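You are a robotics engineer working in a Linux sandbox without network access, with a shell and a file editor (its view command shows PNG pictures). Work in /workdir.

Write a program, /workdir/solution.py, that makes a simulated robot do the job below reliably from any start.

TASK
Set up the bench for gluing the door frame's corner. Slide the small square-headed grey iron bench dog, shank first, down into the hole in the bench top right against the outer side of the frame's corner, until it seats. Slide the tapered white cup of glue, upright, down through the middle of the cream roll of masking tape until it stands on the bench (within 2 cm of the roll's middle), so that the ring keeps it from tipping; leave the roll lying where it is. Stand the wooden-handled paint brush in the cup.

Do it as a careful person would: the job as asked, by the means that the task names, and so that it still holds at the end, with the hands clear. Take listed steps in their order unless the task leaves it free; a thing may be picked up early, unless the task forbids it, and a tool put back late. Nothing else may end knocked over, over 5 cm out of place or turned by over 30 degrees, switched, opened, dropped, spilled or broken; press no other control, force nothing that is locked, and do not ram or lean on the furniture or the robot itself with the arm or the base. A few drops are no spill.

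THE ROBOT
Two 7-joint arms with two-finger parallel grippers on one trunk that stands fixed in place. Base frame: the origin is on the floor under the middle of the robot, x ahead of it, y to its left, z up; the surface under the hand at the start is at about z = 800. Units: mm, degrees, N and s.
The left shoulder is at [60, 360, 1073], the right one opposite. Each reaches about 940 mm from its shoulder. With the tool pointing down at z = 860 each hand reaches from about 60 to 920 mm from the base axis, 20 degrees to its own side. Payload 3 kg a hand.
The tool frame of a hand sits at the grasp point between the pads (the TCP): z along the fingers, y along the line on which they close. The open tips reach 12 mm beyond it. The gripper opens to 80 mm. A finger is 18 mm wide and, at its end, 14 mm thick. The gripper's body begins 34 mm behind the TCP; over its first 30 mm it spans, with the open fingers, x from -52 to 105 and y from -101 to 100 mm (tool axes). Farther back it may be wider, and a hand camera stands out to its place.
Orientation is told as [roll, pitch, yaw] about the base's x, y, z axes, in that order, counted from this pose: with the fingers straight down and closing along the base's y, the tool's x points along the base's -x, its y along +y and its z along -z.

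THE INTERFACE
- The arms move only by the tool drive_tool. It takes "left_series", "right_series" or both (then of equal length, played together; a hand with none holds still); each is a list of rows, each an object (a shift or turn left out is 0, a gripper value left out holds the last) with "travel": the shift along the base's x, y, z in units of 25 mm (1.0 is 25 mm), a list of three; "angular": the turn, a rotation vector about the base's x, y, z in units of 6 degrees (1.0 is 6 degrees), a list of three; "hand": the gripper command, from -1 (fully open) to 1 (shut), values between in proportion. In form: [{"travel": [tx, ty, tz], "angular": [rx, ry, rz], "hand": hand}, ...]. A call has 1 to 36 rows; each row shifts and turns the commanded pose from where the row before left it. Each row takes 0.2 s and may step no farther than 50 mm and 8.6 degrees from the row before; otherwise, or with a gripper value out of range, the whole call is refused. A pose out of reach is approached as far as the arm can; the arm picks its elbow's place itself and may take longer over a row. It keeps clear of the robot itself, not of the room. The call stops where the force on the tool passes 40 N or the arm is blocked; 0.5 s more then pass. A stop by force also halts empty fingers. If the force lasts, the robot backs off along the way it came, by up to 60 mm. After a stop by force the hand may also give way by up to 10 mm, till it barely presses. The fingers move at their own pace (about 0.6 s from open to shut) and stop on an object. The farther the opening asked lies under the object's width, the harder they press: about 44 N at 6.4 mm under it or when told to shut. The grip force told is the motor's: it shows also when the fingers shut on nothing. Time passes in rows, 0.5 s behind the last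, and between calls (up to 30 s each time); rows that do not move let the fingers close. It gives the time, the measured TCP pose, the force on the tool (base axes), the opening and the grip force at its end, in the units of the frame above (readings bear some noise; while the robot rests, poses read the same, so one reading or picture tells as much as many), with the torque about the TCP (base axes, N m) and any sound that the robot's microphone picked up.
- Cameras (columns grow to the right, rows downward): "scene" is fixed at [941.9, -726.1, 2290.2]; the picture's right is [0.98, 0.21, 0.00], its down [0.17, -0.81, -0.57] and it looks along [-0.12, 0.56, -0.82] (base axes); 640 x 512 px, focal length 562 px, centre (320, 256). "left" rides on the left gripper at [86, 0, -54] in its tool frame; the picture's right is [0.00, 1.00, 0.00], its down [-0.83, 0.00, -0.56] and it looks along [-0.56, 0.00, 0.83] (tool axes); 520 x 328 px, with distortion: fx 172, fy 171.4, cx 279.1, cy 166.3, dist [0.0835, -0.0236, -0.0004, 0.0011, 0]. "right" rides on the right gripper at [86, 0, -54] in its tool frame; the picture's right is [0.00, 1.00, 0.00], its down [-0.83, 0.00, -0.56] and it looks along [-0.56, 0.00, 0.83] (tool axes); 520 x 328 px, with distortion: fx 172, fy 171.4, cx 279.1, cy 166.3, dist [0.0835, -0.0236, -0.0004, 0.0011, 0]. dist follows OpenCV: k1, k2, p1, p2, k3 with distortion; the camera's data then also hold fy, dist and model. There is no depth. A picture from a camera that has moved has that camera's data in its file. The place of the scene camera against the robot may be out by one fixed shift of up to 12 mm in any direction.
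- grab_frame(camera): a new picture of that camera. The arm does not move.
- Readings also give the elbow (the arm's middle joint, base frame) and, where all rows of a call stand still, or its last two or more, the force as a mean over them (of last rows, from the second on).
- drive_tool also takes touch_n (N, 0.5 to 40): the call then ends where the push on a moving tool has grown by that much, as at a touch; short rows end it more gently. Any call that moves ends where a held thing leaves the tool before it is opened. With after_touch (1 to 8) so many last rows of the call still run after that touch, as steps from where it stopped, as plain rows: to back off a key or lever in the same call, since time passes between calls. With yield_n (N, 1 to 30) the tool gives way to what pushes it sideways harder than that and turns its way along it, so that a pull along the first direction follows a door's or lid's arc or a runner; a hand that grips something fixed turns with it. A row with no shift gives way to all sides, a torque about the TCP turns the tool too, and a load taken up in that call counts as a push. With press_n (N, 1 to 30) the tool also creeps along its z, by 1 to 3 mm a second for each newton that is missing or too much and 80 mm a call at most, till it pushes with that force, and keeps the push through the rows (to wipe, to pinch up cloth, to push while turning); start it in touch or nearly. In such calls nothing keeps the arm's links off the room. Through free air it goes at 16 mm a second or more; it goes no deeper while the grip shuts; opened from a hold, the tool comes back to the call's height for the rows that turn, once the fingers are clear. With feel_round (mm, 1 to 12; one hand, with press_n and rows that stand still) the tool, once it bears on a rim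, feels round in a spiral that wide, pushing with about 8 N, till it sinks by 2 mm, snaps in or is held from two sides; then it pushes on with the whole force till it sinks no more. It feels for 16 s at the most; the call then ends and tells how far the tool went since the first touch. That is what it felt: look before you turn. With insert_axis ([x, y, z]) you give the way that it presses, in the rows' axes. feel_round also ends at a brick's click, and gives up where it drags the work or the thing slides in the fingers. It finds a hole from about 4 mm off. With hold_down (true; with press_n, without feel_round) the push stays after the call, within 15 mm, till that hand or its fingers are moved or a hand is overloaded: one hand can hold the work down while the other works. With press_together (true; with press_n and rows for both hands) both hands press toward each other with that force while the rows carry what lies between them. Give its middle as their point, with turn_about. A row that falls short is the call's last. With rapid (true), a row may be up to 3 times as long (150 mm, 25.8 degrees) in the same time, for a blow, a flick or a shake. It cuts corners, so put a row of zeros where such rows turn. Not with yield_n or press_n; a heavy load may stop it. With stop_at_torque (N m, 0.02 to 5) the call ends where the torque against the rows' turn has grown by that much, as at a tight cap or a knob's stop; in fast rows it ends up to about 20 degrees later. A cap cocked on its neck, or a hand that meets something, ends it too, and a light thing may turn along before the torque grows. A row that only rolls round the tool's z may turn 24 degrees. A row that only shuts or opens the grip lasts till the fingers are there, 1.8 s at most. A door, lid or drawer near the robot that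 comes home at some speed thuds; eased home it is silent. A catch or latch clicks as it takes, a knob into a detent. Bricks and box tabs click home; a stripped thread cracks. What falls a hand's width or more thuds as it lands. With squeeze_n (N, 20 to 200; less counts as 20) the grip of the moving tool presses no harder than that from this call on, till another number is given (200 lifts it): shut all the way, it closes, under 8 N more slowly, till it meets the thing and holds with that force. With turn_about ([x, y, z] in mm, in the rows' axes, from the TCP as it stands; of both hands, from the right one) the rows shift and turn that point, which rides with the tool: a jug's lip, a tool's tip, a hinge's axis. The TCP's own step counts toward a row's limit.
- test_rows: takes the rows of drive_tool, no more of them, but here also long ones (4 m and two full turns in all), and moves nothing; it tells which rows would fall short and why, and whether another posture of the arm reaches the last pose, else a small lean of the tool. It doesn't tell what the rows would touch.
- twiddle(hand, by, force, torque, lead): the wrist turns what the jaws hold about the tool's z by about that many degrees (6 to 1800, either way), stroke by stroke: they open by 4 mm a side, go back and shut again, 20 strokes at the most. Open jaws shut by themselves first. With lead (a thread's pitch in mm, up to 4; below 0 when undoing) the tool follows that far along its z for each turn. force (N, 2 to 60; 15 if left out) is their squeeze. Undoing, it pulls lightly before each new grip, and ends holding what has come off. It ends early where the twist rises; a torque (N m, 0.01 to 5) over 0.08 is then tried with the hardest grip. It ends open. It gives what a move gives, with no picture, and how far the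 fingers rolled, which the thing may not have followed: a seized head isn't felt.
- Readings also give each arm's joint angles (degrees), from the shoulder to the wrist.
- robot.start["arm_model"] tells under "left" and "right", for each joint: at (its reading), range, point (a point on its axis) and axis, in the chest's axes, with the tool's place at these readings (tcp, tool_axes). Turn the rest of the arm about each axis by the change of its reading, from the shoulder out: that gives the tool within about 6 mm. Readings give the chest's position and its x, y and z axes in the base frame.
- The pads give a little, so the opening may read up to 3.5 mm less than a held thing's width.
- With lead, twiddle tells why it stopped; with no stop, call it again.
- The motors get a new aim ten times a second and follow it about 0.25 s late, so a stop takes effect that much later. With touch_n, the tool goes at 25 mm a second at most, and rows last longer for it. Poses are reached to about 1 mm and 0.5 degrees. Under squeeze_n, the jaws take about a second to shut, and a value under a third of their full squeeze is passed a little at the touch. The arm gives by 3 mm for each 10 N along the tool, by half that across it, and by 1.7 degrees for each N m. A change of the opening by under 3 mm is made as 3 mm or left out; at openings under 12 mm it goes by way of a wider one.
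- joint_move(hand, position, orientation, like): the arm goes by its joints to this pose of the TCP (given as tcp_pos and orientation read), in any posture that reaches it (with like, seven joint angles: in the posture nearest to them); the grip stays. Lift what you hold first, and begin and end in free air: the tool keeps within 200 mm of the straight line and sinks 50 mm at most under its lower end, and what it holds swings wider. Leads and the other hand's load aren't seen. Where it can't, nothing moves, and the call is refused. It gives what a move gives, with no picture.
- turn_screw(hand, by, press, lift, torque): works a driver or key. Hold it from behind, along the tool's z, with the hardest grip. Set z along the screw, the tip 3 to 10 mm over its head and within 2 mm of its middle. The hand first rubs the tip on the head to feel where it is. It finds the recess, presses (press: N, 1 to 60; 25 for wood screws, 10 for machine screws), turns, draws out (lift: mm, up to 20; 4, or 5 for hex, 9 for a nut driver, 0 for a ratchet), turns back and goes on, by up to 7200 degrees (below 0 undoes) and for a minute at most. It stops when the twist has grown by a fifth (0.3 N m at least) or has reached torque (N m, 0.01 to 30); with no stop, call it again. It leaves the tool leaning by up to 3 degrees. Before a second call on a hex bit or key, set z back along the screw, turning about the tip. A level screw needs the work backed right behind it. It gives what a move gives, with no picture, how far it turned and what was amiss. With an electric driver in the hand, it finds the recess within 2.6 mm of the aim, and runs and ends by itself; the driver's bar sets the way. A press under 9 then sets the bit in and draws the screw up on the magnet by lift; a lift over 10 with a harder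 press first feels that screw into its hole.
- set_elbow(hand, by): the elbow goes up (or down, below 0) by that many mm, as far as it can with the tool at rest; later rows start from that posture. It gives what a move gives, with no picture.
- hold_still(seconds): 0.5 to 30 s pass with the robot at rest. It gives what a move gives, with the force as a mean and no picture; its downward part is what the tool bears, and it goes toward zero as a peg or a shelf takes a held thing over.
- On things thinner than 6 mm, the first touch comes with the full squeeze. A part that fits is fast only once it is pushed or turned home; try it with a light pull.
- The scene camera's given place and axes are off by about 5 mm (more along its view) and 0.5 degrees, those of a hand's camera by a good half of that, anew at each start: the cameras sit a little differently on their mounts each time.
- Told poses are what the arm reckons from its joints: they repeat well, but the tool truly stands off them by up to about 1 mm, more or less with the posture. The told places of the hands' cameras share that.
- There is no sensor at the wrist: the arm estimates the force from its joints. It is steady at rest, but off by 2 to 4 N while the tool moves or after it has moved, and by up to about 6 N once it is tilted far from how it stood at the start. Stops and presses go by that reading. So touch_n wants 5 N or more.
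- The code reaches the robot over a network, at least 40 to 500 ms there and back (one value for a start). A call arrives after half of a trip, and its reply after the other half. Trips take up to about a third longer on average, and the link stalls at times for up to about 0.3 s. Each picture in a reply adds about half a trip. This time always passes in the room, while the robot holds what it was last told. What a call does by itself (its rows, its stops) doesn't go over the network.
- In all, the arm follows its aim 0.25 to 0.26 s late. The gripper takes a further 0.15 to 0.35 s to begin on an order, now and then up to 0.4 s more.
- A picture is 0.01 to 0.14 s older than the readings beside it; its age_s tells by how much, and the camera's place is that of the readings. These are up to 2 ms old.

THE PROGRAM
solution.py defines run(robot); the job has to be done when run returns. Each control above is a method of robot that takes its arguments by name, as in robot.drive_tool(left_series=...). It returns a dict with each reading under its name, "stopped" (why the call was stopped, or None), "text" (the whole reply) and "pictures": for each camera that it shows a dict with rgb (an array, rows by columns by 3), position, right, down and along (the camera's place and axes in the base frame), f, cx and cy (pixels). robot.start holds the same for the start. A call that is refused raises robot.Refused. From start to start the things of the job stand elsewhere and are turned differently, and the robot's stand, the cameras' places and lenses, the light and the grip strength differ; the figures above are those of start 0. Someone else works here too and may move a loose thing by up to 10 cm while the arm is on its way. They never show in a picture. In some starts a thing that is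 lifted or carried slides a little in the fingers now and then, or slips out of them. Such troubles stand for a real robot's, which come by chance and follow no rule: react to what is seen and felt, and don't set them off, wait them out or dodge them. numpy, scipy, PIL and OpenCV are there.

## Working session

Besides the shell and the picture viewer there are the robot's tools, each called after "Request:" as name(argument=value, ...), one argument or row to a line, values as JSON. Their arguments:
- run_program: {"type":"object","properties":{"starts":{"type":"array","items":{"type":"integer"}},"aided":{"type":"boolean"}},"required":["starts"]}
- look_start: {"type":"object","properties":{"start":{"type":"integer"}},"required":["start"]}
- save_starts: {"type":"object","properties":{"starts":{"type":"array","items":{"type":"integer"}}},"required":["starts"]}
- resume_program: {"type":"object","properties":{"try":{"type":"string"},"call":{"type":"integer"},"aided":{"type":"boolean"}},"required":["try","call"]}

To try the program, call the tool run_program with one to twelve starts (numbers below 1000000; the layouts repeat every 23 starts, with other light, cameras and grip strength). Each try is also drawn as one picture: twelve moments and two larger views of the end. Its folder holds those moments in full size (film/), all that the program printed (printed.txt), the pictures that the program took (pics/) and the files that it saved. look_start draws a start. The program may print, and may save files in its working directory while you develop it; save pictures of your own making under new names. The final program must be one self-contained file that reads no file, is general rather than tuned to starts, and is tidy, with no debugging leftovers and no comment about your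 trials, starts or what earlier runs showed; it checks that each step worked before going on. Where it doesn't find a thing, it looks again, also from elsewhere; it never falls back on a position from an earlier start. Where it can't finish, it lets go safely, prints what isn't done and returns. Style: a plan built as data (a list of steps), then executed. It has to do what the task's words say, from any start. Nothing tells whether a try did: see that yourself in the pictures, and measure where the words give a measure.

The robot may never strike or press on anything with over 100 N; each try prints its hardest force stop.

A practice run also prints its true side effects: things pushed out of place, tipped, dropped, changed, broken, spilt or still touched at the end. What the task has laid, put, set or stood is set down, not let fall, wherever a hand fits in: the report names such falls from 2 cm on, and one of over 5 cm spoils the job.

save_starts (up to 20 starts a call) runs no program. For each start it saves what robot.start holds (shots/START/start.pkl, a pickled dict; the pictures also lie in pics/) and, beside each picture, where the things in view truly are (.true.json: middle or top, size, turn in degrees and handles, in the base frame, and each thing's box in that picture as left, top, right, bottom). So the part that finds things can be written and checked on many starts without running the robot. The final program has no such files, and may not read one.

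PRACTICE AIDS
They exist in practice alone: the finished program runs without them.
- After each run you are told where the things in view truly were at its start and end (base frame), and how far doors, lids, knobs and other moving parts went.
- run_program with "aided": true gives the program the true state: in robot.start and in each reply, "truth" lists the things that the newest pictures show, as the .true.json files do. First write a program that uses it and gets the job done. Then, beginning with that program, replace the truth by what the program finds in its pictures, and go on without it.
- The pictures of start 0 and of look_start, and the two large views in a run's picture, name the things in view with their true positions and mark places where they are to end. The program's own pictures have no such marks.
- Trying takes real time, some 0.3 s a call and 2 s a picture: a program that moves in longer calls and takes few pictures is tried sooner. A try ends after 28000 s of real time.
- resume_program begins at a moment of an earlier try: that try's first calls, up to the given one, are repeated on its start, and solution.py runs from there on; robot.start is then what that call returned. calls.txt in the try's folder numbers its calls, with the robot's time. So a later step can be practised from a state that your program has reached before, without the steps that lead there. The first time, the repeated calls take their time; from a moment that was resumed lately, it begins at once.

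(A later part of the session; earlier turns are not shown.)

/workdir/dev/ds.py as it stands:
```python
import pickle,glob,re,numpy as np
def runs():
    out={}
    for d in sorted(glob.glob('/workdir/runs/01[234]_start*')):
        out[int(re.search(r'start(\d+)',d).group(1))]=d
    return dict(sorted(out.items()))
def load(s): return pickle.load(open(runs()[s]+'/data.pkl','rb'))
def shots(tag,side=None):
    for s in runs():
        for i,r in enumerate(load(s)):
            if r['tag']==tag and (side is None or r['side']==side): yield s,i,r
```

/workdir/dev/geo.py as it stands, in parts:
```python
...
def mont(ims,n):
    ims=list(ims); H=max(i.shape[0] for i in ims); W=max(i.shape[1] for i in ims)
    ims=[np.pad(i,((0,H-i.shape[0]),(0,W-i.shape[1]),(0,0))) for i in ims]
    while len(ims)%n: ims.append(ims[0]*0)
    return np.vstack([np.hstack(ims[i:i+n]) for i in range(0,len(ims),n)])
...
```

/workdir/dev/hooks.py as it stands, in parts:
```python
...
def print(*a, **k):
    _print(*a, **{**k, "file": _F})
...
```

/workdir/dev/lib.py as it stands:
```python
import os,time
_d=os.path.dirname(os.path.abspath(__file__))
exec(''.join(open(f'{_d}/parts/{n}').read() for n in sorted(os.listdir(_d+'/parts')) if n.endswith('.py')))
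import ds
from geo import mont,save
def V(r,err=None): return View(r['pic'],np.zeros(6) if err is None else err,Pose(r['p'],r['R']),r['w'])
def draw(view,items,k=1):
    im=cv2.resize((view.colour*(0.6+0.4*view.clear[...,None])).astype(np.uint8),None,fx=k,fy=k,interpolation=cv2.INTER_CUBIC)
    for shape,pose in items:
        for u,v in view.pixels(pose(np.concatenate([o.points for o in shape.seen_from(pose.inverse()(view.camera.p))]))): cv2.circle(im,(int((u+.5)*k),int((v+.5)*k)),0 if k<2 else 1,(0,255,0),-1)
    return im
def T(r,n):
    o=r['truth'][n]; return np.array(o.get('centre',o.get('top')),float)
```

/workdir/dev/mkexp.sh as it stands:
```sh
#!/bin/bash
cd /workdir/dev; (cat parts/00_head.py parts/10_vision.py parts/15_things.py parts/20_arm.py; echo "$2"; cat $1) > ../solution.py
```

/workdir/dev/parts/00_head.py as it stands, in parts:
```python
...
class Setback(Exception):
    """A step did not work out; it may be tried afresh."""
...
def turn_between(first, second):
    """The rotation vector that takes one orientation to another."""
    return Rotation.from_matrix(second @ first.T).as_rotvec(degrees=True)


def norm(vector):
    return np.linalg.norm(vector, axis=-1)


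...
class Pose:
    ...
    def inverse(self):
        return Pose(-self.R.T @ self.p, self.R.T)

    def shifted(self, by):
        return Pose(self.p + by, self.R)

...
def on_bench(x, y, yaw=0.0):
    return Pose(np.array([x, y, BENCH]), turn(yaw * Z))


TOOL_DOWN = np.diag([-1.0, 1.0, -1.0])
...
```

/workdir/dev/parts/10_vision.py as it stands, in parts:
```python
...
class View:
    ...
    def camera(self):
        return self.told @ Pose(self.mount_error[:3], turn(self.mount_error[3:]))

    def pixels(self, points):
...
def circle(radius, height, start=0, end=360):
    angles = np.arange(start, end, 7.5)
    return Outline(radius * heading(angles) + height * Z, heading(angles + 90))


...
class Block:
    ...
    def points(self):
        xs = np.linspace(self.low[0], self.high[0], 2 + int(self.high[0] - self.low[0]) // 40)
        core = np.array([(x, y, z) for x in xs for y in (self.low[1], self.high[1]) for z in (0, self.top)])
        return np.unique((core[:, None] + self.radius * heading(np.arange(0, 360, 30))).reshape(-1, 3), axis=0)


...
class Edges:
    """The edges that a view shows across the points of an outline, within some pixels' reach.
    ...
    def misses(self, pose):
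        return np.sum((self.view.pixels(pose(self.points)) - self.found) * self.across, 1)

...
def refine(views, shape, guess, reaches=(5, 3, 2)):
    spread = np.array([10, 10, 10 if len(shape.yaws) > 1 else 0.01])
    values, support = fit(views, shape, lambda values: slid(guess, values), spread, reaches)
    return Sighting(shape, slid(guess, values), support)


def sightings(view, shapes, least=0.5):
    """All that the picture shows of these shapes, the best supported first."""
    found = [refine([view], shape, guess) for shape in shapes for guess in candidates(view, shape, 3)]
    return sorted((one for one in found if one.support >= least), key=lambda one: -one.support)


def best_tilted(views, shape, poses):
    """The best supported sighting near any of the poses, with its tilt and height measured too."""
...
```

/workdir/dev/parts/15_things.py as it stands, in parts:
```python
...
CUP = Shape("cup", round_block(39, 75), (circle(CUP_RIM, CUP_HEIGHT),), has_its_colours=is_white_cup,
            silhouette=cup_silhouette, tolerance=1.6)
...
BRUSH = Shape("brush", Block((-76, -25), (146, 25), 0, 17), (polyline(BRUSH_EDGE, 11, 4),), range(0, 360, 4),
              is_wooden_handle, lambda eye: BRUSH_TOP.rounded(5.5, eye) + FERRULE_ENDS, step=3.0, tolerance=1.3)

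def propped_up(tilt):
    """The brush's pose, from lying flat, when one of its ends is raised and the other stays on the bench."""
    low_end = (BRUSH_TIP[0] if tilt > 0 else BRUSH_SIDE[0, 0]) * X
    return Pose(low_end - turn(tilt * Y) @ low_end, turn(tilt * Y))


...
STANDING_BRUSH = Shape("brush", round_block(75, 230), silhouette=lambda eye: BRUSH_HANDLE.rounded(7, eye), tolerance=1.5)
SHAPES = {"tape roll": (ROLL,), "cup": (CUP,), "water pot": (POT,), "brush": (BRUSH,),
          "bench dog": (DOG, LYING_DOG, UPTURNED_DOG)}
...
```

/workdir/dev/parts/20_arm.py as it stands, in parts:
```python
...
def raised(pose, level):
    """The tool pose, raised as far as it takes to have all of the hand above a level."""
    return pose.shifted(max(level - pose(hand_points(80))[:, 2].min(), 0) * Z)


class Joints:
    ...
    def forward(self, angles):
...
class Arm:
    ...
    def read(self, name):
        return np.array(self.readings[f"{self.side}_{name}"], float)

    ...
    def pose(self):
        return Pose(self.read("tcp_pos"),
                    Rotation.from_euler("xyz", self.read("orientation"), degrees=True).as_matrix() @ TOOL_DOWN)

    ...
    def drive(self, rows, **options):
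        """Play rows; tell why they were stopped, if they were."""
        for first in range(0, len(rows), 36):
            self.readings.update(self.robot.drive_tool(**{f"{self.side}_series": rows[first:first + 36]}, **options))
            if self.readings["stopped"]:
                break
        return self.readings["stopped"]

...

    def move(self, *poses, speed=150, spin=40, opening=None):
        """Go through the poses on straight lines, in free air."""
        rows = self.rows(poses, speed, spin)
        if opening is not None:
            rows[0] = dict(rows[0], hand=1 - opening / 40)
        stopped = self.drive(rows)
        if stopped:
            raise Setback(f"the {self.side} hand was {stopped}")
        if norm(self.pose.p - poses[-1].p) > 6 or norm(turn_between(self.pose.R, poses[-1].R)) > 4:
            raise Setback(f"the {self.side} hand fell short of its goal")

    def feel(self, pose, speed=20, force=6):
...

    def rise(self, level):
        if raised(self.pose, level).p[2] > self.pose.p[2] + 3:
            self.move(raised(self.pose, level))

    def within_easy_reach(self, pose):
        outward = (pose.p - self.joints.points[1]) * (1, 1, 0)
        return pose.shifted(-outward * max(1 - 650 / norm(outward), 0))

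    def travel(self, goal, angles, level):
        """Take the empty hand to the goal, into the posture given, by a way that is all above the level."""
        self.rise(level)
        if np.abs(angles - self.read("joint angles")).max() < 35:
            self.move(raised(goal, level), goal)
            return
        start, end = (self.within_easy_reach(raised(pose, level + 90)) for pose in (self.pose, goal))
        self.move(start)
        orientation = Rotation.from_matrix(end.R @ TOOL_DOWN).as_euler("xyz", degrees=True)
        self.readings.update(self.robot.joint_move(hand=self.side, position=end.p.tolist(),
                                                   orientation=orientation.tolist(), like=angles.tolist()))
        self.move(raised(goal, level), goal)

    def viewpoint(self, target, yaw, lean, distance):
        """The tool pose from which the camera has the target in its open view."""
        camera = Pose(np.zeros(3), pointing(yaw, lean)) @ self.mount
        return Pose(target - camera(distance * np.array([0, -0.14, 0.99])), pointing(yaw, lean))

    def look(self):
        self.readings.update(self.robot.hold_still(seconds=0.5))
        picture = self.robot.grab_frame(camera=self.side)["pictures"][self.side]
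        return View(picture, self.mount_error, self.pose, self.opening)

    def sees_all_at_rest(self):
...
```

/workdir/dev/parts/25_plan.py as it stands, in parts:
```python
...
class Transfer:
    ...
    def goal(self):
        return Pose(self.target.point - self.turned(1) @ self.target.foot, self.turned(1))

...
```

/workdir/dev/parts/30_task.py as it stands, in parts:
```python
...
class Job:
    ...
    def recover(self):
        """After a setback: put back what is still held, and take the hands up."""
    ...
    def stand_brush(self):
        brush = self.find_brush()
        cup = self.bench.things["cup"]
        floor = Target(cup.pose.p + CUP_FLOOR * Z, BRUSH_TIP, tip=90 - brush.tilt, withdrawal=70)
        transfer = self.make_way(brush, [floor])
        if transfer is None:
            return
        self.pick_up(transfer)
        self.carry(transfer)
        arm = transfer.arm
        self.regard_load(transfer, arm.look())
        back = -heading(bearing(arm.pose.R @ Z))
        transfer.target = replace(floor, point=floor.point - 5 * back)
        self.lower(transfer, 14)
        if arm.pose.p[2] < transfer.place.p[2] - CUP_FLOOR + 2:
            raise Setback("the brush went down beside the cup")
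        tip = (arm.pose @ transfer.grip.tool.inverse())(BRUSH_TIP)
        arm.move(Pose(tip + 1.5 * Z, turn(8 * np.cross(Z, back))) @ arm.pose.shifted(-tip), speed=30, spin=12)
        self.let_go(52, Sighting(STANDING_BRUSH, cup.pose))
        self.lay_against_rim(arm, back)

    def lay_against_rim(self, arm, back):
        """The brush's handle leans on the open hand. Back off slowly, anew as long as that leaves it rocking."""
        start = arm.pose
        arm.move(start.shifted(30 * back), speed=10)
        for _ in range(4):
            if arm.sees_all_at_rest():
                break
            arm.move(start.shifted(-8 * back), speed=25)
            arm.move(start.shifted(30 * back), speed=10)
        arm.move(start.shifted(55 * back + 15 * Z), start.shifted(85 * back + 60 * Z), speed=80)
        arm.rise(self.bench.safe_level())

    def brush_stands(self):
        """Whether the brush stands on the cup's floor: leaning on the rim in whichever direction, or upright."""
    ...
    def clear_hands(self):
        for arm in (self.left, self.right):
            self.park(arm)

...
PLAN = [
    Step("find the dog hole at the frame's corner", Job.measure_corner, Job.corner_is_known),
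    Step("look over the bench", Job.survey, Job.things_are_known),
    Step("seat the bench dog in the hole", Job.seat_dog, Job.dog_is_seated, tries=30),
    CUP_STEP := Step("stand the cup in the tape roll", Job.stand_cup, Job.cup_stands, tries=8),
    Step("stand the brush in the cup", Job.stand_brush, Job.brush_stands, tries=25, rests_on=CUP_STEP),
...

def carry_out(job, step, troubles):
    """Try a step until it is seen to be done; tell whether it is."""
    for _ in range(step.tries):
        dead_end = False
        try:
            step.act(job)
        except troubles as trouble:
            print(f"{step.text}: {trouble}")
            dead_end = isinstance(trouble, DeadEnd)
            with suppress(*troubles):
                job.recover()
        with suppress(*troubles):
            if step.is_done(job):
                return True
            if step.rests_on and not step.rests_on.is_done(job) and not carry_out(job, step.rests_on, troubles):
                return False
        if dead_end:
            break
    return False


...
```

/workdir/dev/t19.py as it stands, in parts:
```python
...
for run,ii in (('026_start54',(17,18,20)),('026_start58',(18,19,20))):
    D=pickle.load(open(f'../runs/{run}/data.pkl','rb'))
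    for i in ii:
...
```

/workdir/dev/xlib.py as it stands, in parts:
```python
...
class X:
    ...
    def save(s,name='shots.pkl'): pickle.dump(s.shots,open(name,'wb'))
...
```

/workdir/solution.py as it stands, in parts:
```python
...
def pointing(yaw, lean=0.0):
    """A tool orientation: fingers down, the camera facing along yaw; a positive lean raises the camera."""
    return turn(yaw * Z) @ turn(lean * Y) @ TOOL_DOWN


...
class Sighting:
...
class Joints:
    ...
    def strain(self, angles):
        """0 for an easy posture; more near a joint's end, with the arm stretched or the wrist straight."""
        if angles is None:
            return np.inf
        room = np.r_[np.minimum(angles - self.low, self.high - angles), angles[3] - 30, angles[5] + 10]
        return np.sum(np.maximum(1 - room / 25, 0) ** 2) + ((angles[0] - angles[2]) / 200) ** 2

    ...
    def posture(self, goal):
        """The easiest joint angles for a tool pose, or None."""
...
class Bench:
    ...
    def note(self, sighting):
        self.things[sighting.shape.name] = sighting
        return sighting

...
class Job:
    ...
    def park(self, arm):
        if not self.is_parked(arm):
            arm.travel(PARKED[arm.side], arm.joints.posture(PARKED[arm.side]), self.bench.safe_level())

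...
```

```bash
cd /workdir/runs; awk '$2>383 && $2<412' 029_start73/calls.txt | tr '\n' ';'; echo; awk '$2>383 && $2<405' 029_start68/calls.txt | tr '\n' ';'; cd ../dev; cat > t26.py <<'E'
from lib import *
import pickle,sys
np.set_printoptions(precision=0,suppress=True,linewidth=200)
D=pickle.load(open(f'../runs/{sys.argv[1]}/data.pkl','rb'))
for i in range(int(sys.argv[2]),int(sys.argv[3])): r=D[i]; print(i,round(r['t']),r['side'],r['tag'],r['p'],r['R']@Z*100)
E
echo; python3 t26.py 029_start73 39 45;  python3 t26.py 029_start68 44 50; ls ../runs/029_start73/film
```

```text
196 383.5 s hold_still;197 383.9 s grab_frame;198 385.5 s hold_still;199 385.9 s grab_frame;200 387.5 s hold_still;201 387.8 s grab_frame;202 389.7 s drive_tool;203 392.1 s drive_tool;204 393.5 s drive_tool;205 395.0 s drive_tool;206 396.1 s drive_tool;207 397.2 s drive_tool;208 398.4 s drive_tool;209 399.6 s drive_tool;210 400.7 s drive_tool;211 401.9 s drive_tool;212 403.0 s drive_tool;213 404.3 s drive_tool;214 405.4 s drive_tool;215 406.5 s drive_tool;216 407.7 s drive_tool;217 411.3 s joint_move;
234 383.2 s drive_tool;235 384.4 s hold_still;236 384.6 s grab_frame;237 385.8 s hold_still;238 386.0 s grab_frame;239 387.3 s hold_still;240 387.4 s grab_frame;241 389.4 s drive_tool;242 390.9 s drive_tool;243 392.3 s drive_tool;244 393.4 s drive_tool;245 396.0 s joint_move;246 397.4 s drive_tool;247 398.6 s hold_still;248 398.8 s grab_frame;249 401.7 s drive_tool;250 402.9 s hold_still;251 403.1 s grab_frame;
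39 384 left stand_brush/lay_against_rim/sees_all_at_rest [687. 381. 955.] [-47. -87. -13.]
40 386 left stand_brush/lay_against_rim/sees_all_at_rest [687. 381. 955.] [-47. -87. -13.]
41 388 left stand_brush/lay_against_rim/sees_all_at_rest [687. 381. 955.] [-47. -87. -13.]
42 414 left find_brush/confirm/look_at [ 635.  280. 1094.] [   0.    0. -100.]
43 419 left find_brush/confirm/look_at [ 634.  390. 1094.] [  -0.   -0. -100.]
44 424 left stand_brush/find_brush/look_at [ 624.  280. 1112.] [  -0.    0. -100.]
44 384 left stand_brush/lay_against_rim/sees_all_at_rest [684. 343. 952.] [ -8. 100.   1.]
45 386 left stand_brush/lay_against_rim/sees_all_at_rest [684. 342. 952.] [ -8. 100.   1.]
46 387 left stand_brush/lay_against_rim/sees_all_at_rest [684. 343. 952.] [ -8. 100.   1.]
47 399 left find_brush/confirm/look_at [ 651.  337. 1094.] [  -0.   -0. -100.]
48 403 left find_brush/confirm/look_at [ 650.  448. 1094.] [  -0.   -0. -100.]
49 407 left stand_brush/find_brush/look_at [ 641.  338. 1112.] [  -0.   -0. -100.]
00_0s.png
01_24s.png
02_49s.png
03_74s.png
04_97s.png
05_149s.png
06_199s.png
07_247s.png
08_309s.png
09_382s.png
10_473s.png
11_562s.png
```

View /workdir/runs/029_start73/film.png

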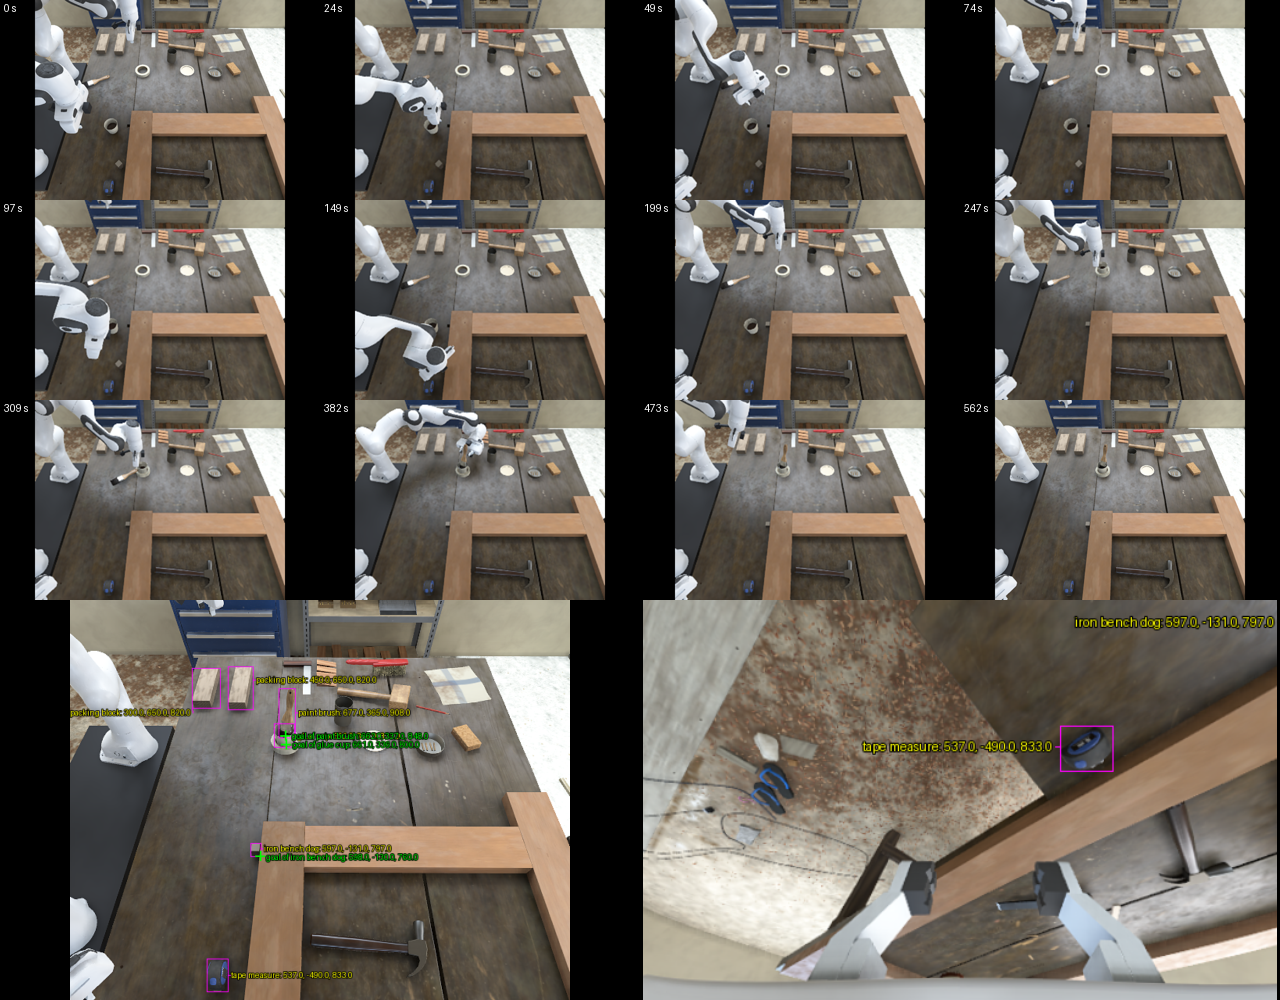

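```bash
cd /workdir/dev; cat > /tmp/x.py <<'E'

def run(robot):
    np.set_printoptions(precision=0, suppress=True, linewidth=200)
    r = robot.hold_still(seconds=0.5); print(r["left_tcp_pos"], r["left_orientation"], r["left_joint angles"], r["left_elbow"])
    t = robot.drive_tool(left_series=[{"travel": [0, 0, 1]}] * 3); print(t["text"][:1500])
E
cat parts/*.py /tmp/x.py > ../solution.py
```

```text
(no output)
```

Request:
resume_program(
  try="029_start73",
  call=202,
  aided=true,
)

```text
start 73: the program ran to its end; ended at 393 s after 2 calls; force stops 0; side effects: none; picture: runs/030_start73/film.png
truly, at the start (base frame, mm): iron bench dog middle [581.0, -384.0, 837.0], turned 48.0 degrees; dog hole top [598.0, -130.0, 760.0], turned -90.0 degrees; glue cup middle [503.0, -155.0, 838.0], turned -84.0 degrees; bench end top [1080.0, 500.0, 800.0], turned -90.0 degrees; paint brush middle [311.0, 230.0, 808.0], turned -151.0 degrees; masking tape middle [661.0, 336.0, 812.0], turned -90.0 degrees; tape measure middle [537.0, -490.0, 833.0], turned -90.0 degrees
truly, at the end (base frame, mm): iron bench dog middle [597.0, -131.0, 797.0], turned 90.0 degrees; dog hole top [598.0, -130.0, 760.0], turned -90.0 degrees; glue cup middle [662.0, 337.0, 838.0], turned -78.0 degrees; bench end top [1080.0, 500.0, 800.0], turned -90.0 degrees; paint brush middle [677.0, 365.0, 908.0], turned -118.0 degrees; masking tape middle [663.0, 337.0, 812.0], turned -90.0 degrees; brush water pot middle [890.0, 470.0, 847.0], turned -90.0 degrees; tape measure middle [537.0, -490.0, 833.0], turned -90.0 degrees; wooden wedge middle [825.0, 701.0, 809.0], turned -2.0 degrees; tin lid middle [1010.0, 350.0, 803.0], turned -90.0 degrees; packing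 block middle [450.0, 650.0, 820.0], turned -90.0 degrees; wooden wedge middle [825.0, 752.0, 809.0], turned 5.0 degrees
[703.4, 414.1, 986.1] [0.9, -82.6, -119.3] [-34.3, 84.5, 56.4, 26.7, 15.8, 127.8, -108.1] [362.1, 483.0, 1058.1]
time_s: 393.0
left_tcp_pos: [703.3, 414.4, 1061.5]
left_orientation: [0.9, -82.5, -119.2]
left_ft_force: [-1.0, 0.3, 6.0]
left_wrist_torque: [0.63, 0.01, -0.07]
left_grip_width: 52.1
left_grip_force: 0.0
left_joint angles: [-37.1, 78.7, 60.3, 31.0, 18.1, 127.4, -102.0]
left_elbow: [357.0, 495.0, 1094.9]
right_tcp_pos: [380.3, -600.1, 1150.1]
right_orientation: [-0.3, 0.2, -39.9]
right_ft_force: [-0.7, 0.5, -1.5]
right_wrist_torque: [0.0, -0.15, -0.08]
right_grip_width: 48.9
right_grip_force: 0.1
right_joint angles: [-17.8, -29.8, -15.9, 135.3, -8.4, 74.0, 10.7]
right_elbow: [-31.1, -355.2, 1387.0]
left joints allow a turn about the tool's z of: [110.0, -220.0]
chest position: [0.1, -0.2, 1073.1]
chest axes: [[1.0, 0.0, 0.0001], [0.0, 1.0, 0.0001], [-0.0001, -0.0001, 1.0]]
```

```bash
cd /workdir/dev; python3 - <<'E'
p='parts/20_arm.py'; s=open(p).read()
s=s.replace('''    def move(self, *poses, speed=150, spin=40, opening=None):
        """Go through the poses on straight lines, in free air."""
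        rows = self.rows(poses, speed, spin)
        if opening is not None:
            rows[0] = dict(rows[0], hand=1 - opening / 40)
        stopped = self.drive(rows)
        if stopped:
            raise Setback(f"the {self.side} hand was {stopped}")
        if norm(self.pose.p - poses[-1].p) > 6 or norm(turn_between(self.pose.R, poses[-1].R)) > 4:
            raise Setback(f"the {self.side} hand fell short of its goal")
''','''    def move(self, *poses, speed=150, spin=40, slack=6):
        """Go through the poses on straight lines, in free air, to within slack of the last."""
        if stopped := self.drive(self.rows(poses, speed, spin)):
            raise Setback(f"the {self.side} hand was {stopped}")
        if norm(self.pose.p - poses[-1].p) > slack or norm(turn_between(self.pose.R, poses[-1].R)) > slack / 1.5:
            raise Setback(f"the {self.side} hand fell short of its goal")
''')
old=s[s.index('    def rise(self'):s.index('    def viewpoint')]
new='''    def rise(self, level):
        if raised(self.pose, level).p[2] > self.pose.p[2] + 3:
            self.move(raised(self.pose, level), slack=25)

    def aloft(self, pose, level):
        """The pose, taken far above the level and with the wrist drawn in to within easy reach."""
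        outward = (pose(-215 * Z) - self.joints.points[1]) * (1, 1, 0)
        return raised(pose, level + 90).shifted(-outward * max(1 - 650 / norm(outward), 0))

    def change_posture(self, goal, angles, level, splits=2):
        """Go by the joints to a pose aloft; if the robot finds no way there, by way of the posture in between."""
        orientation = Rotation.from_matrix(goal.R @ TOOL_DOWN).as_euler("xyz", degrees=True)
        try:
            self.readings.update(self.robot.joint_move(hand=self.side, position=goal.p.tolist(),
                                                       orientation=orientation.tolist(), like=angles.tolist()))
        except self.robot.Refused:
            if not splits:
                raise
            between = (self.read("joint angles") + angles) / 2
            self.change_posture(self.aloft(self.joints.forward(between)[0], level), between, level, splits - 1)
            self.change_posture(goal, angles, level, splits - 1)

    def travel(self, goal, angles, level):
        """Take the empty hand to the goal, into the posture given, by a way that is all above the level."""
        self.rise(level)
        if np.abs(angles - self.read("joint angles")).max() > 35:
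            self.move(self.aloft(self.pose, level), slack=40)
            self.change_posture(self.aloft(goal, level), angles, level)
        self.move(raised(goal, level), goal)

'''
s=s.replace(old,new)
open(p,'w').write(s)
p='parts/30_task.py'; s=open(p).read()
s=s.replace("withdrawal=70","withdrawal=100")
s=s.replace("start.shifted(85 * back + 60 * Z), speed=80)","start.shifted(85 * back + 60 * Z), speed=80, slack=25)")
old=s[s.index('def carry_out'):s.index('def run(robot)')]
new='''def checks_out(job, step, troubles):
    """Whether a step is seen to be done. A look that could not be had is tried again."""
    for _ in range(3):
        try:
            return step.is_done(job)
        except troubles as trouble:
            print(f"{step.text}, checking: {trouble}")
    return False


def carry_out(job, step, troubles):
    """Try a step until it is seen to be done; tell whether it is."""
    for _ in range(step.tries):
        dead_end = False
        try:
            step.act(job)
        except troubles as trouble:
            print(f"{step.text}: {trouble}")
            dead_end = isinstance(trouble, DeadEnd)
            with suppress(*troubles):
                job.recover()
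        if checks_out(job, step, troubles):
            return True
        earlier = step.rests_on
        if dead_end or earlier and not (checks_out(job, earlier, troubles) or carry_out(job, earlier, troubles)):
            break
    return False


'''
s=s.replace(old,new)
open(p,'w').write(s)
E
grep -n "opening=" parts/*.py; sed -i 's/withdrawal=70/withdrawal=100/' plantest2.py t25.py; python3 t25.py | sed 's/.*\(ush.*\)/\1/' | cut -c1-70 | paste - - ; grep -n "confirm BRUSH.*sup 0.7" ../runs/029*/log.txt; awk '$2>190 && $2<202' ../runs/029_start70/calls.txt | tr '\n' ';'; cat t11.py
```

```text
ush l g0 sw0 st0.1 gap 133/36 back 135 st [0.1, 0.1, 0.1] gap [47, 61,	ush l g1 sw60 st0.0 gap 67/24 back 94 st [0.0, 0.0, 0.0] gap [39, 64, 
ush NONE	ush r g2 sw0 st0.2 gap 150/35 back -151 st [0.2, 0.2, 0.2] gap [56, 77
ush l g0 sw0 st0.1 gap 67/36 back 137 st [0.1, 0.1, 0.1] gap [57, 80, 	ush l g0 sw30 st0.0 gap 241/36 back 139 st [0.0, 0.0, 0.0] gap [57, 80
ush l g0 sw0 st0.0 gap 46/36 back 118 st [0.0, 0.0, 0.0] gap [57, 80, 	ush l g0 sw0 st0.0 gap 85/36 back 131 st [0.0, 0.0, 0.0] gap [46, 61, 
ush l g2 sw-30 st0.0 gap 110/35 back -106 st [0.0, 0.0, 0.0] gap [56, 	ush l g0 sw0 st0.0 gap 178/36 back 145 st [0.0, 0.0, 0.0] gap [56, 61,
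ush l g0 sw0 st0.0 gap 115/36 back 146 st [0.0, 0.0, 0.0] gap [57, 80,	ush l g0 sw30 st0.0 gap 191/36 back 94 st [0.0, 0.0, 0.0] gap [46, 61,
ush l g0 sw0 st0.6 gap 130/36 back 125 st [0.6, 0.6, 0.6] gap [57, 80,	ush l g1 sw90 st0.2 gap 255/24 back 119 st [0.2, 0.2, 0.2] gap [39, 54
ush l g2 sw-30 st0.0 gap 54/35 back -112 st [0.0, 0.0, 0.0] gap [56, 7	ush l g0 sw0 st0.0 gap 84/36 back 116 st [0.0, 0.0, 0.0] gap [57, 80, 
ush l g0 sw0 st0.0 gap 28/36 back 85 st [0.0, 0.0, 0.0] gap [57, 80, 1	ush l g0 sw60 st0.0 gap 64/36 back 126 st [0.0, 0.0, 0.0] gap [57, 76,
ush l g0 sw0 st0.0 gap 84/36 back 79 st [0.0, 0.0, 0.0] gap [57, 80, 1	ush l g2 sw-90 st0.0 gap 215/35 back -119 st [0.0, 0.0, 0.0] gap [56, 
ush l g0 sw-150 st0.0 gap 225/36 back 90 st [0.0, 0.0, 0.0] gap [57, 7	ush NONE
ush l g0 sw-30 st0.1 gap 137/36 back 144 st [0.1, 0.1, 0.1] gap [57, 8	
../runs/029_start66/log.txt:17:[220] confirm BRUSH [521.  442.1] yaw -29 sup 0.79 err [-1.   0.1] #27
../runs/029_start67/log.txt:17:[213] confirm BRUSH [508.8 448.3] yaw -120 sup 0.70 err [-0.2 -1.7] #27
../runs/029_start67/log.txt:22:[248] confirm BRUSH [544.6 413.7] yaw -113 sup 0.71 err [-0.4 -1.3] #34
113 192.6 s drive_tool;114 193.8 s hold_still;115 194.1 s grab_frame;116 198.7 s drive_tool;117 200.8 s drive_tool;from lib import *
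import pickle,sys
# usage: t11.py run i j k ... draws the believed things
D=pickle.load(open(f'../runs/{sys.argv[1]}/data.pkl','rb')); ims=[]
for i in map(int,sys.argv[2:]):
    r=D[i]; v=V(r,r['err'])
    items=[(globals()[k],Pose(p,R)) for k,p,R in r['things'].values() if k in globals() and k not in('CORNER','STANDING_BRUSH')]
    im=draw(v,items); cv2.putText(im,str(i),(5,20),0,0.6,(255,255,0),2); ims.append(im); print(i,r['tag'],r['p'].round(),v.camera.p.round())
save('a.png',mont(ims,3))
```

```bash
cd /workdir/dev; cat > t27.py <<'E'
from lib import *
import pickle,sys
# usage: t27.py run:i ... brush fit crops with hits
ims=[]
for a in sys.argv[1:]:
    run,i=a.split(':'); D=pickle.load(open(f'../runs/{run}/data.pkl','rb')); r=D[int(i)]; v=V(r,r['err'])
    o=r['truth']['paint brush']; g=on_bench(*o['centre'][:2],o['yaw'])@Pose(-39*X,np.eye(3)); s=refine([v],BRUSH,g)
    ol=BRUSH.silhouette(s.pose.inverse()(v.camera.p)); e=Edges(v,ol,s.pose,2); px=v.pixels(s.pose(ol.points)); c=px.mean(0).astype(int); k=4
    ok=np.zeros(len(px),bool); ok[np.flatnonzero(e.good)[np.abs(e.misses(s.pose))<np.maximum(0.8,1.3*v.focal[0]/norm(s.pose(e.points)-v.camera.p))]]=True
    im=cv2.resize(v.colour.astype(np.uint8),None,fx=k,fy=k,interpolation=cv2.INTER_CUBIC)
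    for (u,w),h,gd in zip(px,ok,e.good): cv2.circle(im,(int((u+.5)*k),int((w+.5)*k)),1,(0,255,0) if h else (255,255,0) if gd else (255,0,0),-1)
    im=np.pad(im,((260,260),(260,260),(0,0)))[c[1]*k:c[1]*k+520,c[0]*k:c[0]*k+520].copy(); cv2.putText(im,f'{a[4:]} {s.support:.2f}',(5,20),0,0.6,(255,255,0),2); ims.append(im)
save('a.png',mont(ims,3))
E
python3 t27.py 029_start67:26 029_start67:27 029_start67:33 029_start67:34 029_start66:26 029_start66:27
```

```text
(no output)
```

View /workdir/dev/a.png

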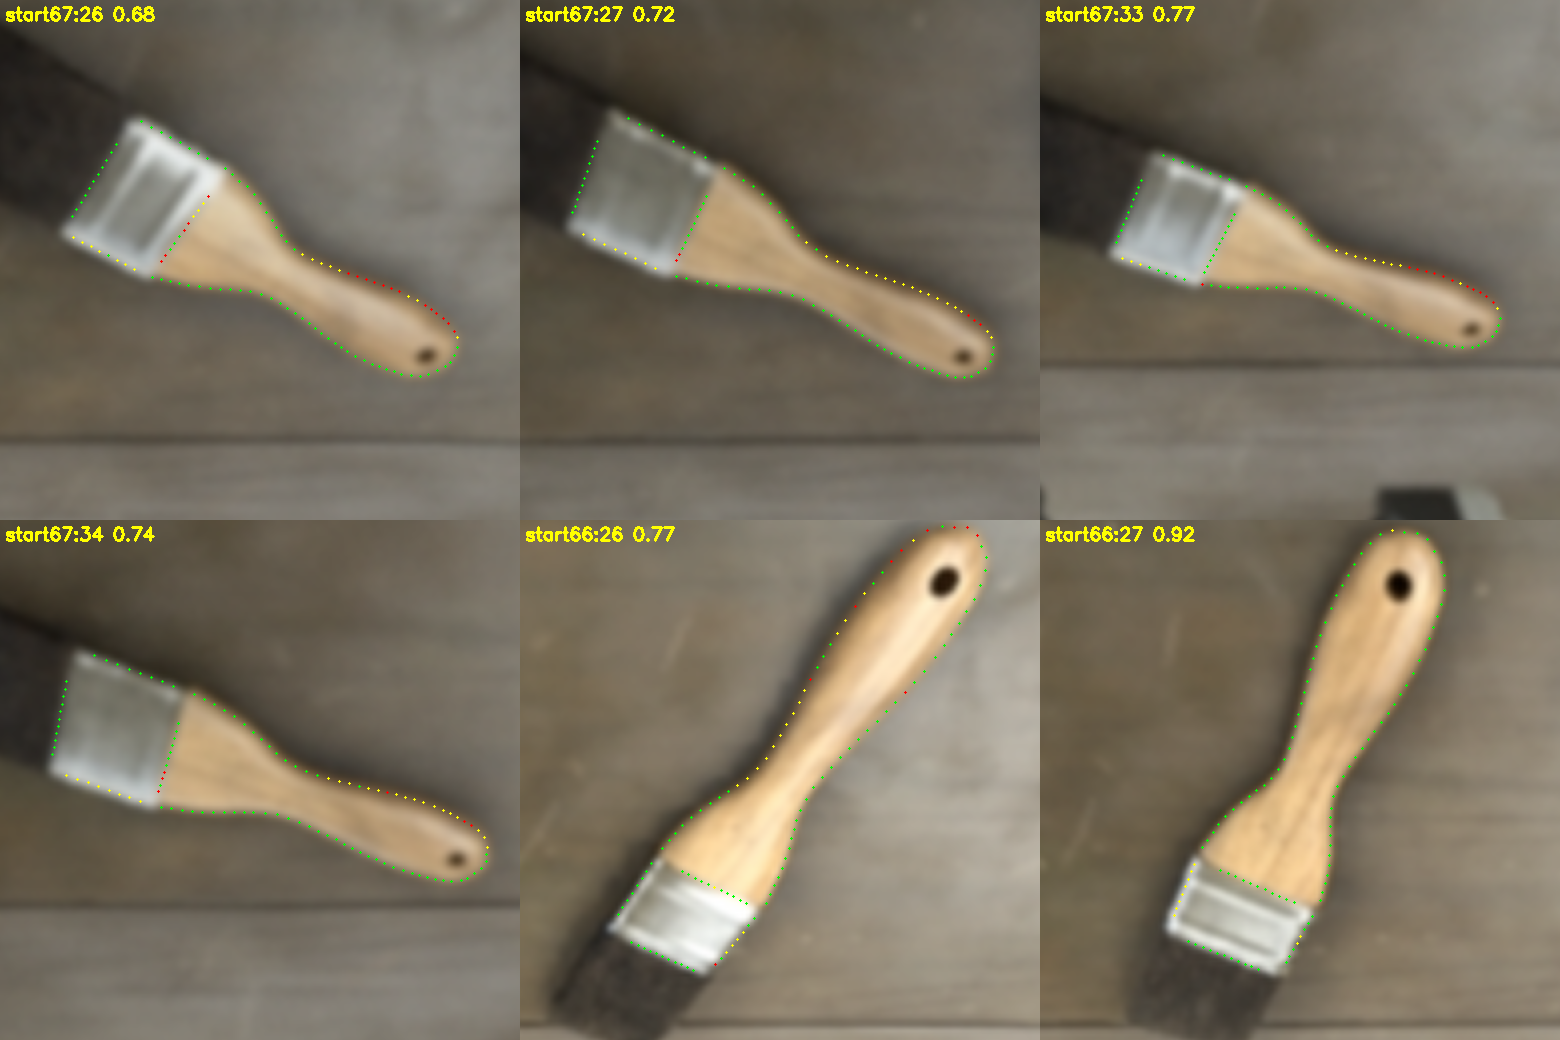

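```bash
cd /workdir/dev; ls ../runs | sed 's/_start.*//' | uniq -c | tr '\n' ' '; cat > t28.py <<'E'
from lib import *
import pickle,sys,glob,collections
NM={"bench dog": "iron bench dog", "cup": "glue cup", "tape roll": "masking tape", "brush": "paint brush"}
out=[]
for d in sorted(sum((glob.glob(f'../runs/{p}*') for p in sys.argv[2:]),[])):
    try: D=pickle.load(open(d+'/data.pkl','rb'))
    except Exception: continue
    for i,r in enumerate(D):
        tag=r['tag']
        if not ('confirm' in tag or 'look_out' in tag): continue
        v=V(r,r['err'])
        for n,tn in NM.items():
            o=r['truth'].get(tn) or next((q['truth'][tn] for q in D[i:] if tn in q['truth']),None)
            if o is None: continue
            for s in sightings(v,SHAPES[n],0.3):
                m=s.pose([39,0,0]) if n=='brush' else s.middle
                out.append((d[8:],i,tag,n,next(k for k,w in globals().items() if w is s.shape),s.support,float(norm(m[:2]-o['centre'][:2])),float(norm(v.camera.p-m)),o['tilt'],m.round().tolist()))
pickle.dump(out,open(sys.argv[1],'wb'))
E
(timeout 560 python3 t28.py /tmp/s1.pkl 029_start5 029_start6 & timeout 560 python3 t28.py /tmp/s2.pkl 029_start7 019 020; wait); ls -la /tmp/s?.pkl
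```

```text
      1 003       1 004       1 005       1 006       1 007       1 008       4 009       3 010       6 011       3 012      10 013      10 014       2 015       6 016       4 017       1 018       1 019       1 020       1 021       6 022       1 023       1 024       6 025       5 026       1 027       4 028      12 029       1 030 -rw-r--r-- 1 agent agent 126696 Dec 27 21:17 /tmp/s1.pkl
-rw-r--r-- 1 agent agent  81213 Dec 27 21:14 /tmp/s2.pkl
```

```bash
cd /workdir/dev; cat > t29.py <<'E'
import pickle,numpy as np,sys
o=sum((pickle.load(open(f,'rb')) for f in sys.argv[1:]),[])
for sh in sorted({r[4] for r in o}):
    rs=[r for r in o if r[4]==sh]
    t=np.array([r[5] for r in rs if r[6]<8 and r[7]<330 and 'confirm' in r[2] and (sh!='BRUSH' or r[8]<3)]); f=sorted([r for r in rs if r[6]>130],key=lambda r:-r[5])
    print(sh,len(t),np.percentile(t,[0,5,25,50]).round(2) if len(t) else '', 'false',len(f))
    for r in f[:5]: print('    ',r[0],r[1],r[2][-18:],f'{r[5]:.2f} off {r[6]:.0f} d {r[7]:.0f}',r[9])
E
python3 t29.py /tmp/s1.pkl /tmp/s2.pkl
```

```text
BRUSH 46 [0.41 0.68 0.79 0.89] false 110
     029_start73 7 ut/survey/look_out 0.61 off 777 d 567 [985.0, 617.0, 800.0]
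     029_start73 59 nd/confirm/look_at 0.61 off 392 d 498 [992.0, 598.0, 800.0]
     029_start73 49 rush/find/look_out 0.60 off 396 d 583 [742.0, 756.0, 800.0]
     029_start68 55 rush/find/look_out 0.55 off 294 d 525 [738.0, 654.0, 800.0]
     029_start73 49 rush/find/look_out 0.55 off 293 d 527 [738.0, 651.0, 800.0]
CUP 31 [0.74 0.84 0.9  0.96] false 90
     029_start69 17 nd/confirm/look_at 0.76 off 479 d 175 [750.0, 287.0, 838.0]
     029_start71 17 nd/confirm/look_at 0.63 off 218 d 181 [662.0, 290.0, 838.0]
     029_start65 17 nd/confirm/look_at 0.55 off 373 d 178 [642.0, 210.0, 838.0]
     029_start66 17 nd/confirm/look_at 0.54 off 361 d 184 [717.0, 263.0, 838.0]
     029_start69 18 nd/confirm/look_at 0.54 off 503 d 177 [751.0, 317.0, 838.0]
DOG 28 [0.94 0.98 1.   1.  ] false 441
     029_start73 9 ut/survey/look_out 1.00 off 923 d 596 [678.0, 534.0, 838.0]
     029_start73 53 rush/find/look_out 0.96 off 669 d 594 [677.0, 533.0, 838.0]
     029_start64 11 ut/survey/look_out 0.89 off 282 d 439 [745.0, -349.0, 838.0]
     029_start70 10 ut/survey/look_out 0.88 off 239 d 546 [743.0, -394.0, 838.0]
     029_start68 0 re_corner/look_out 0.86 off 174 d 542 [741.0, -390.0, 838.0]
LYING_DOG 6 [0.83 0.84 0.86 0.9 ] false 380
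     029_start71 11 ut/survey/look_out 0.74 off 351 d 498 [820.0, -357.0, 814.0]
     029_start64 8 ut/survey/look_out 0.67 off 1025 d 384 [451.0, 599.0, 814.0]
     029_start69 8 ut/survey/look_out 0.67 off 858 d 380 [451.0, 599.0, 814.0]
     029_start65 11 ut/survey/look_out 0.66 off 331 d 513 [832.0, -355.0, 814.0]
     029_start73 62 nd/confirm/look_at 0.66 off 818 d 426 [904.0, 627.0, 814.0]
ROLL 25 [0.97 0.98 0.99 1.  ] false 32
     029_start68 54 rush/find/look_out 0.52 off 324 d 545 [992.0, 316.0, 813.0]
     029_start70 7 ut/survey/look_out 0.51 off 139 d 474 [985.0, 302.0, 813.0]
     029_start73 43 sh/confirm/look_at 0.46 off 317 d 551 [980.0, 348.0, 813.0]
     029_start73 47 nd/confirm/look_at 0.44 off 317 d 550 [980.0, 347.0, 813.0]
     029_start68 7 ut/survey/look_out 0.44 off 322 d 478 [985.0, 301.0, 813.0]
UPTURNED_DOG 12 [0.3  0.32 0.33 0.38] false 262
     029_start65 8 ut/survey/look_out 0.67 off 671 d 351 [570.0, 489.0, 838.0]
     029_start67 8 ut/survey/look_out 0.63 off 600 d 323 [478.0, 421.0, 838.0]
     029_start65 11 ut/survey/look_out 0.57 off 291 d 461 [783.0, -356.0, 838.0]
     029_start67 33 sh/confirm/look_at 0.57 off 476 d 234 [504.0, 387.0, 838.0]
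     029_start73 59 nd/confirm/look_at 0.57 off 818 d 385 [877.0, 637.0, 838.0]
```

```bash
cd /workdir/dev; cat > t30.py <<'E'
from lib import *
import pickle,sys
for a in "029_start67:27 029_start67:34 029_start66:27 029_start68:34 027_start0:33 027_start0:39 027_start0:45 027_start0:15 029_start73:33".split():
    run,i=a.split(':'); i=int(i); D=pickle.load(open(f'../runs/{run}/data.pkl','rb')); vs=[V(r,r['err']) for r in D[i-1:i+1]]
    o=D[i]['truth']['paint brush']; g=on_bench(*o['centre'][:2],o['yaw'])@Pose(-39*X,np.eye(3)); print(a,o['tilt'],end=': ')
    for tol in (1.3,1.6,2.0):
        BRUSH.tolerance=tol; s=refine(vs,BRUSH,g,(8,5,3,2))
        poses=[s.pose@propped_up(t).shifted((al,ac,0)) for t in range(-24,25,6) for al in range(-16,17,4) for ac in range(-12,13,4)]; b=best_tilted(vs,BRUSH,poses)
        print(f'{s.support:.2f} (tilted {b.support:.2f} {b.tilt:.1f})',end='  ')
    print()
E
python3 t30.py
```

```text
029_start67:27 0: 0.70 (tilted 0.74 -0.7)  0.73 (tilted 0.78 -0.6)  0.79 (tilted 0.80 -0.3)  
029_start67:34 0: 0.72 (tilted 0.76 -0.5)  0.78 (tilted 0.81 -0.5)  0.82 (tilted 0.84 -0.5)  
029_start66:27 0: 0.80 (tilted 0.81 0.1)  0.85 (tilted 0.86 0.0)  0.89 (tilted 0.90 0.0)  
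029_start68:34 0: 0.81 (tilted 0.80 -0.3)  0.85 (tilted 0.84 -0.3)  0.89 (tilted 0.88 -0.3)  
027_start0:33 8: 0.65 (tilted 0.92 -5.9)  0.68 (tilted 0.95 -5.9)  0.72 (tilted 0.97 -5.9)  
027_start0:39 8: 0.65 (tilted 0.92 -6.8)  0.70 (tilted 0.96 -6.8)  0.74 (tilted 0.98 -6.8)  
027_start0:45 6: 0.60 (tilted 0.93 -6.0)  0.63 (tilted 0.93 -6.0)  0.68 (tilted 0.96 -5.3)  
027_start0:15 6: 0.45 (tilted 0.77 -6.5)  0.49 (tilted 0.80 -6.6)  0.53 (tilted 0.82 -6.5)  
029_start73:33 8: 0.40 (tilted 0.87 7.5)  0.46 (tilted 0.88 7.7)  0.49 (tilted 0.93 7.7)  
```

```bash
cd /workdir/dev; python3 - <<'E'
p='parts/15_things.py'; s=open(p).read()
s=s.replace("step=3.0, tolerance=1.3)","step=3.0, tolerance=1.7)")
open(p,'w').write(s)
p='parts/30_task.py'; s=open(p).read()
old=s[s.index('def carry_out'):]
new='''def carry_out(job, step, troubles):
    """Try a step until it is seen to be done. Gives None then, else the first step that is left undone."""
    for _ in range(step.tries):
        dead_end = False
        try:
            step.act(job)
        except troubles as trouble:
            print(f"{step.text}: {trouble}")
            dead_end = isinstance(trouble, DeadEnd)
            with suppress(*troubles):
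                job.recover()
        if checks_out(job, step, troubles):
            return None
        if step.rests_on and not checks_out(job, step.rests_on, troubles):
            if undone := carry_out(job, step.rests_on, troubles):
                return undone
        if dead_end:
            break
    return step


def run(robot):
    job, troubles = Job(robot), (Setback, robot.Refused)
    for step in PLAN:
        if undone := carry_out(job, step, troubles):
            with suppress(*troubles):
                job.clear_hands()
            left_over = PLAN[PLAN.index(undone):-1] or [undone]
            print("Not done: " + "; ".join(step.text for step in left_over) + ".")
            return
    print("Done: the dog is seated, the cup stands in the roll and the brush in the cup.")
'''
s=s.replace(old,new)
open(p,'w').write(s)
E
cat > /tmp/x.py <<'E'

import pickle
def run(robot):
    np.set_printoptions(precision=0, suppress=True, linewidth=200)
    class R:
        start = pickle.load(open("/workdir/shots/22/start.pkl", "rb"))
        def __getattr__(s, k): return getattr(robot, k)
        def joint_move(s, **k):
            print("joint_move", np.array(k["position"]), np.array(k["orientation"]), np.array(k["like"]), "from", arm.pose.p, arm.read("joint angles"))
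            try: return robot.joint_move(**k)
            except robot.Refused as e: print("  refused", e); raise
    job = Job(R()); arm = job.left; arm.readings.update(robot.hold_still(seconds=0.5))
    cup = on_bench(680, 398); job.bench.note(Sighting(CUP, cup)); job.bench.note(Sighting(STANDING_BRUSH, cup))
    print(job.brush_stands())
E
cat parts/*.py /tmp/x.py > ../solution.py
```

```text
(no output)
```

Request:
resume_program(
  try="029_start68",
  call=242,
  aided=true,
)

```text
start 68: the program ran to its end; ended at 402 s after 9 calls; force stops 0; side effects: none; picture: runs/031_start68/film.png
truly, at the start (base frame, mm): iron bench dog middle [567.0, -391.0, 837.0], turned 83.0 degrees; dog hole top [598.0, -180.0, 760.0], turned -90.0 degrees; glue cup middle [723.0, 125.0, 838.0], turned 121.0 degrees; bench end top [1080.0, 450.0, 800.0], turned -90.0 degrees; paint brush middle [281.0, 110.0, 808.0], turned -55.0 degrees; masking tape middle [677.0, 393.0, 812.0], turned -90.0 degrees; tape measure middle [537.0, -540.0, 833.0], turned -90.0 degrees
truly, at the end (base frame, mm): iron bench dog middle [599.0, -180.0, 797.0], turned 90.0 degrees; dog hole top [598.0, -180.0, 760.0], turned -90.0 degrees; glue cup middle [680.0, 398.0, 838.0], turned 120.0 degrees; bench end top [1080.0, 450.0, 800.0], turned -90.0 degrees; paint brush middle [682.0, 366.0, 908.0], turned 95.0 degrees; masking tape middle [677.0, 393.0, 812.0], turned -90.0 degrees; packing block middle [450.0, 600.0, 820.0], turned -90.0 degrees; tape measure middle [537.0, -540.0, 833.0], turned -90.0 degrees; brush water pot middle [890.0, 420.0, 847.0], turned -90.0 degrees; wooden wedge middle [825.0, 651.0, 809.0], turned -2.0 degrees; wooden wedge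 middle [825.0, 701.0, 809.0], turned 5.0 degrees; try square middle [690.0, 690.0, 805.0], turned -90.0 degrees; wooden wedge middle [825.0, 744.0, 809.0], turned 0.0 degrees
joint_move [ 634.  308. 1157.] [0. 0. 0.] [  3.   4.   3. 109.  -0.  67.   5.] from [ 638.  310. 1197.] [ 55.  26. -35.  94. -65. 108. -64.]
True
```

```bash
cd /workdir/dev; cat > /tmp/x.py <<'E'

def run(robot):
    np.set_printoptions(precision=0, suppress=True, linewidth=200)
    rng = np.random.default_rng(5); n = Counter()
    class R:
        start = robot.start
        def __getattr__(s, k): return getattr(robot, k)
        def joint_move(s, **k):
            n["jm"] += 1
            try: return robot.joint_move(**k)
            except robot.Refused as e: print("  refused", arm.read("joint angles"), "->", np.array(k["like"]), str(e)[:25]); raise
    job = Job(R())
    for arm, side in ((job.right, -1), (job.left, 1)):
        job.park(job.left if side < 0 else job.right); k = 0
        while k < 45:
            goal = raised(Pose(np.array([rng.uniform(300, 850), side * rng.uniform(-150, 480), 900]), pointing(rng.uniform(-180, 180), rng.choice([0, 15, 45, -45, -75, -90, 75]))), 940)
            angles = arm.joints.posture(goal)
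            if arm.joints.strain(angles) > 0.8: continue
            k += 1; q0 = arm.read("joint angles")
            try:
                arm.travel(goal, angles, 920); d = np.abs(arm.read("joint angles") - angles).max(); n["ok" if d < 45 else "other posture"] += 1
            except (Setback, robot.Refused) as e: print("FAIL", e, q0, angles, arm.read("joint angles"), goal.p, arm.pose.p); n["fail"] += 1
    job.clear_hands(); print(n)
E
cat parts/*.py /tmp/x.py > ../solution.py
```

```text
(no output)
```

Request:
run_program(
  starts=[22],
  aided=true,
)

```text
start 22: the program ran to its end; ended at 596 s after 273 calls; force stops 0; side effects: none; picture: runs/032_start22/film.png
truly, at the start (base frame, mm): iron bench dog middle [567.0, -391.0, 837.0], turned 83.0 degrees; dog hole top [598.0, -180.0, 760.0], turned -90.0 degrees; glue cup middle [723.0, 125.0, 838.0], turned 121.0 degrees; bench end top [1080.0, 450.0, 800.0], turned -90.0 degrees; paint brush middle [281.0, 110.0, 808.0], turned -55.0 degrees; tape measure middle [537.0, -540.0, 833.0], turned -90.0 degrees; masking tape middle [677.0, 393.0, 812.0], turned -90.0 degrees
truly, at the end (base frame, mm): iron bench dog middle [567.0, -391.0, 837.0], turned 83.0 degrees; dog hole top [598.0, -180.0, 760.0], turned -90.0 degrees; glue cup middle [723.0, 125.0, 838.0], turned 121.0 degrees; bench end top [1080.0, 450.0, 800.0], turned -90.0 degrees; paint brush middle [281.0, 110.0, 808.0], turned -55.0 degrees; packing block middle [450.0, 600.0, 820.0], turned -90.0 degrees; packing block middle [300.0, 600.0, 820.0], turned -90.0 degrees; tape measure middle [537.0, -540.0, 833.0], turned -90.0 degrees
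solution.py:1490: UserWarning: Gimbal lock detected. Setting third angle to zero since it is not possible to uniquely determine all angles.
  arm.travel(goal, angles, 920); d = np.abs(arm.read("joint angles") - angles).max(); n["ok" if d < 45 else "other posture"] += 1
Counter({'jm': 90, 'ok': 90})
```

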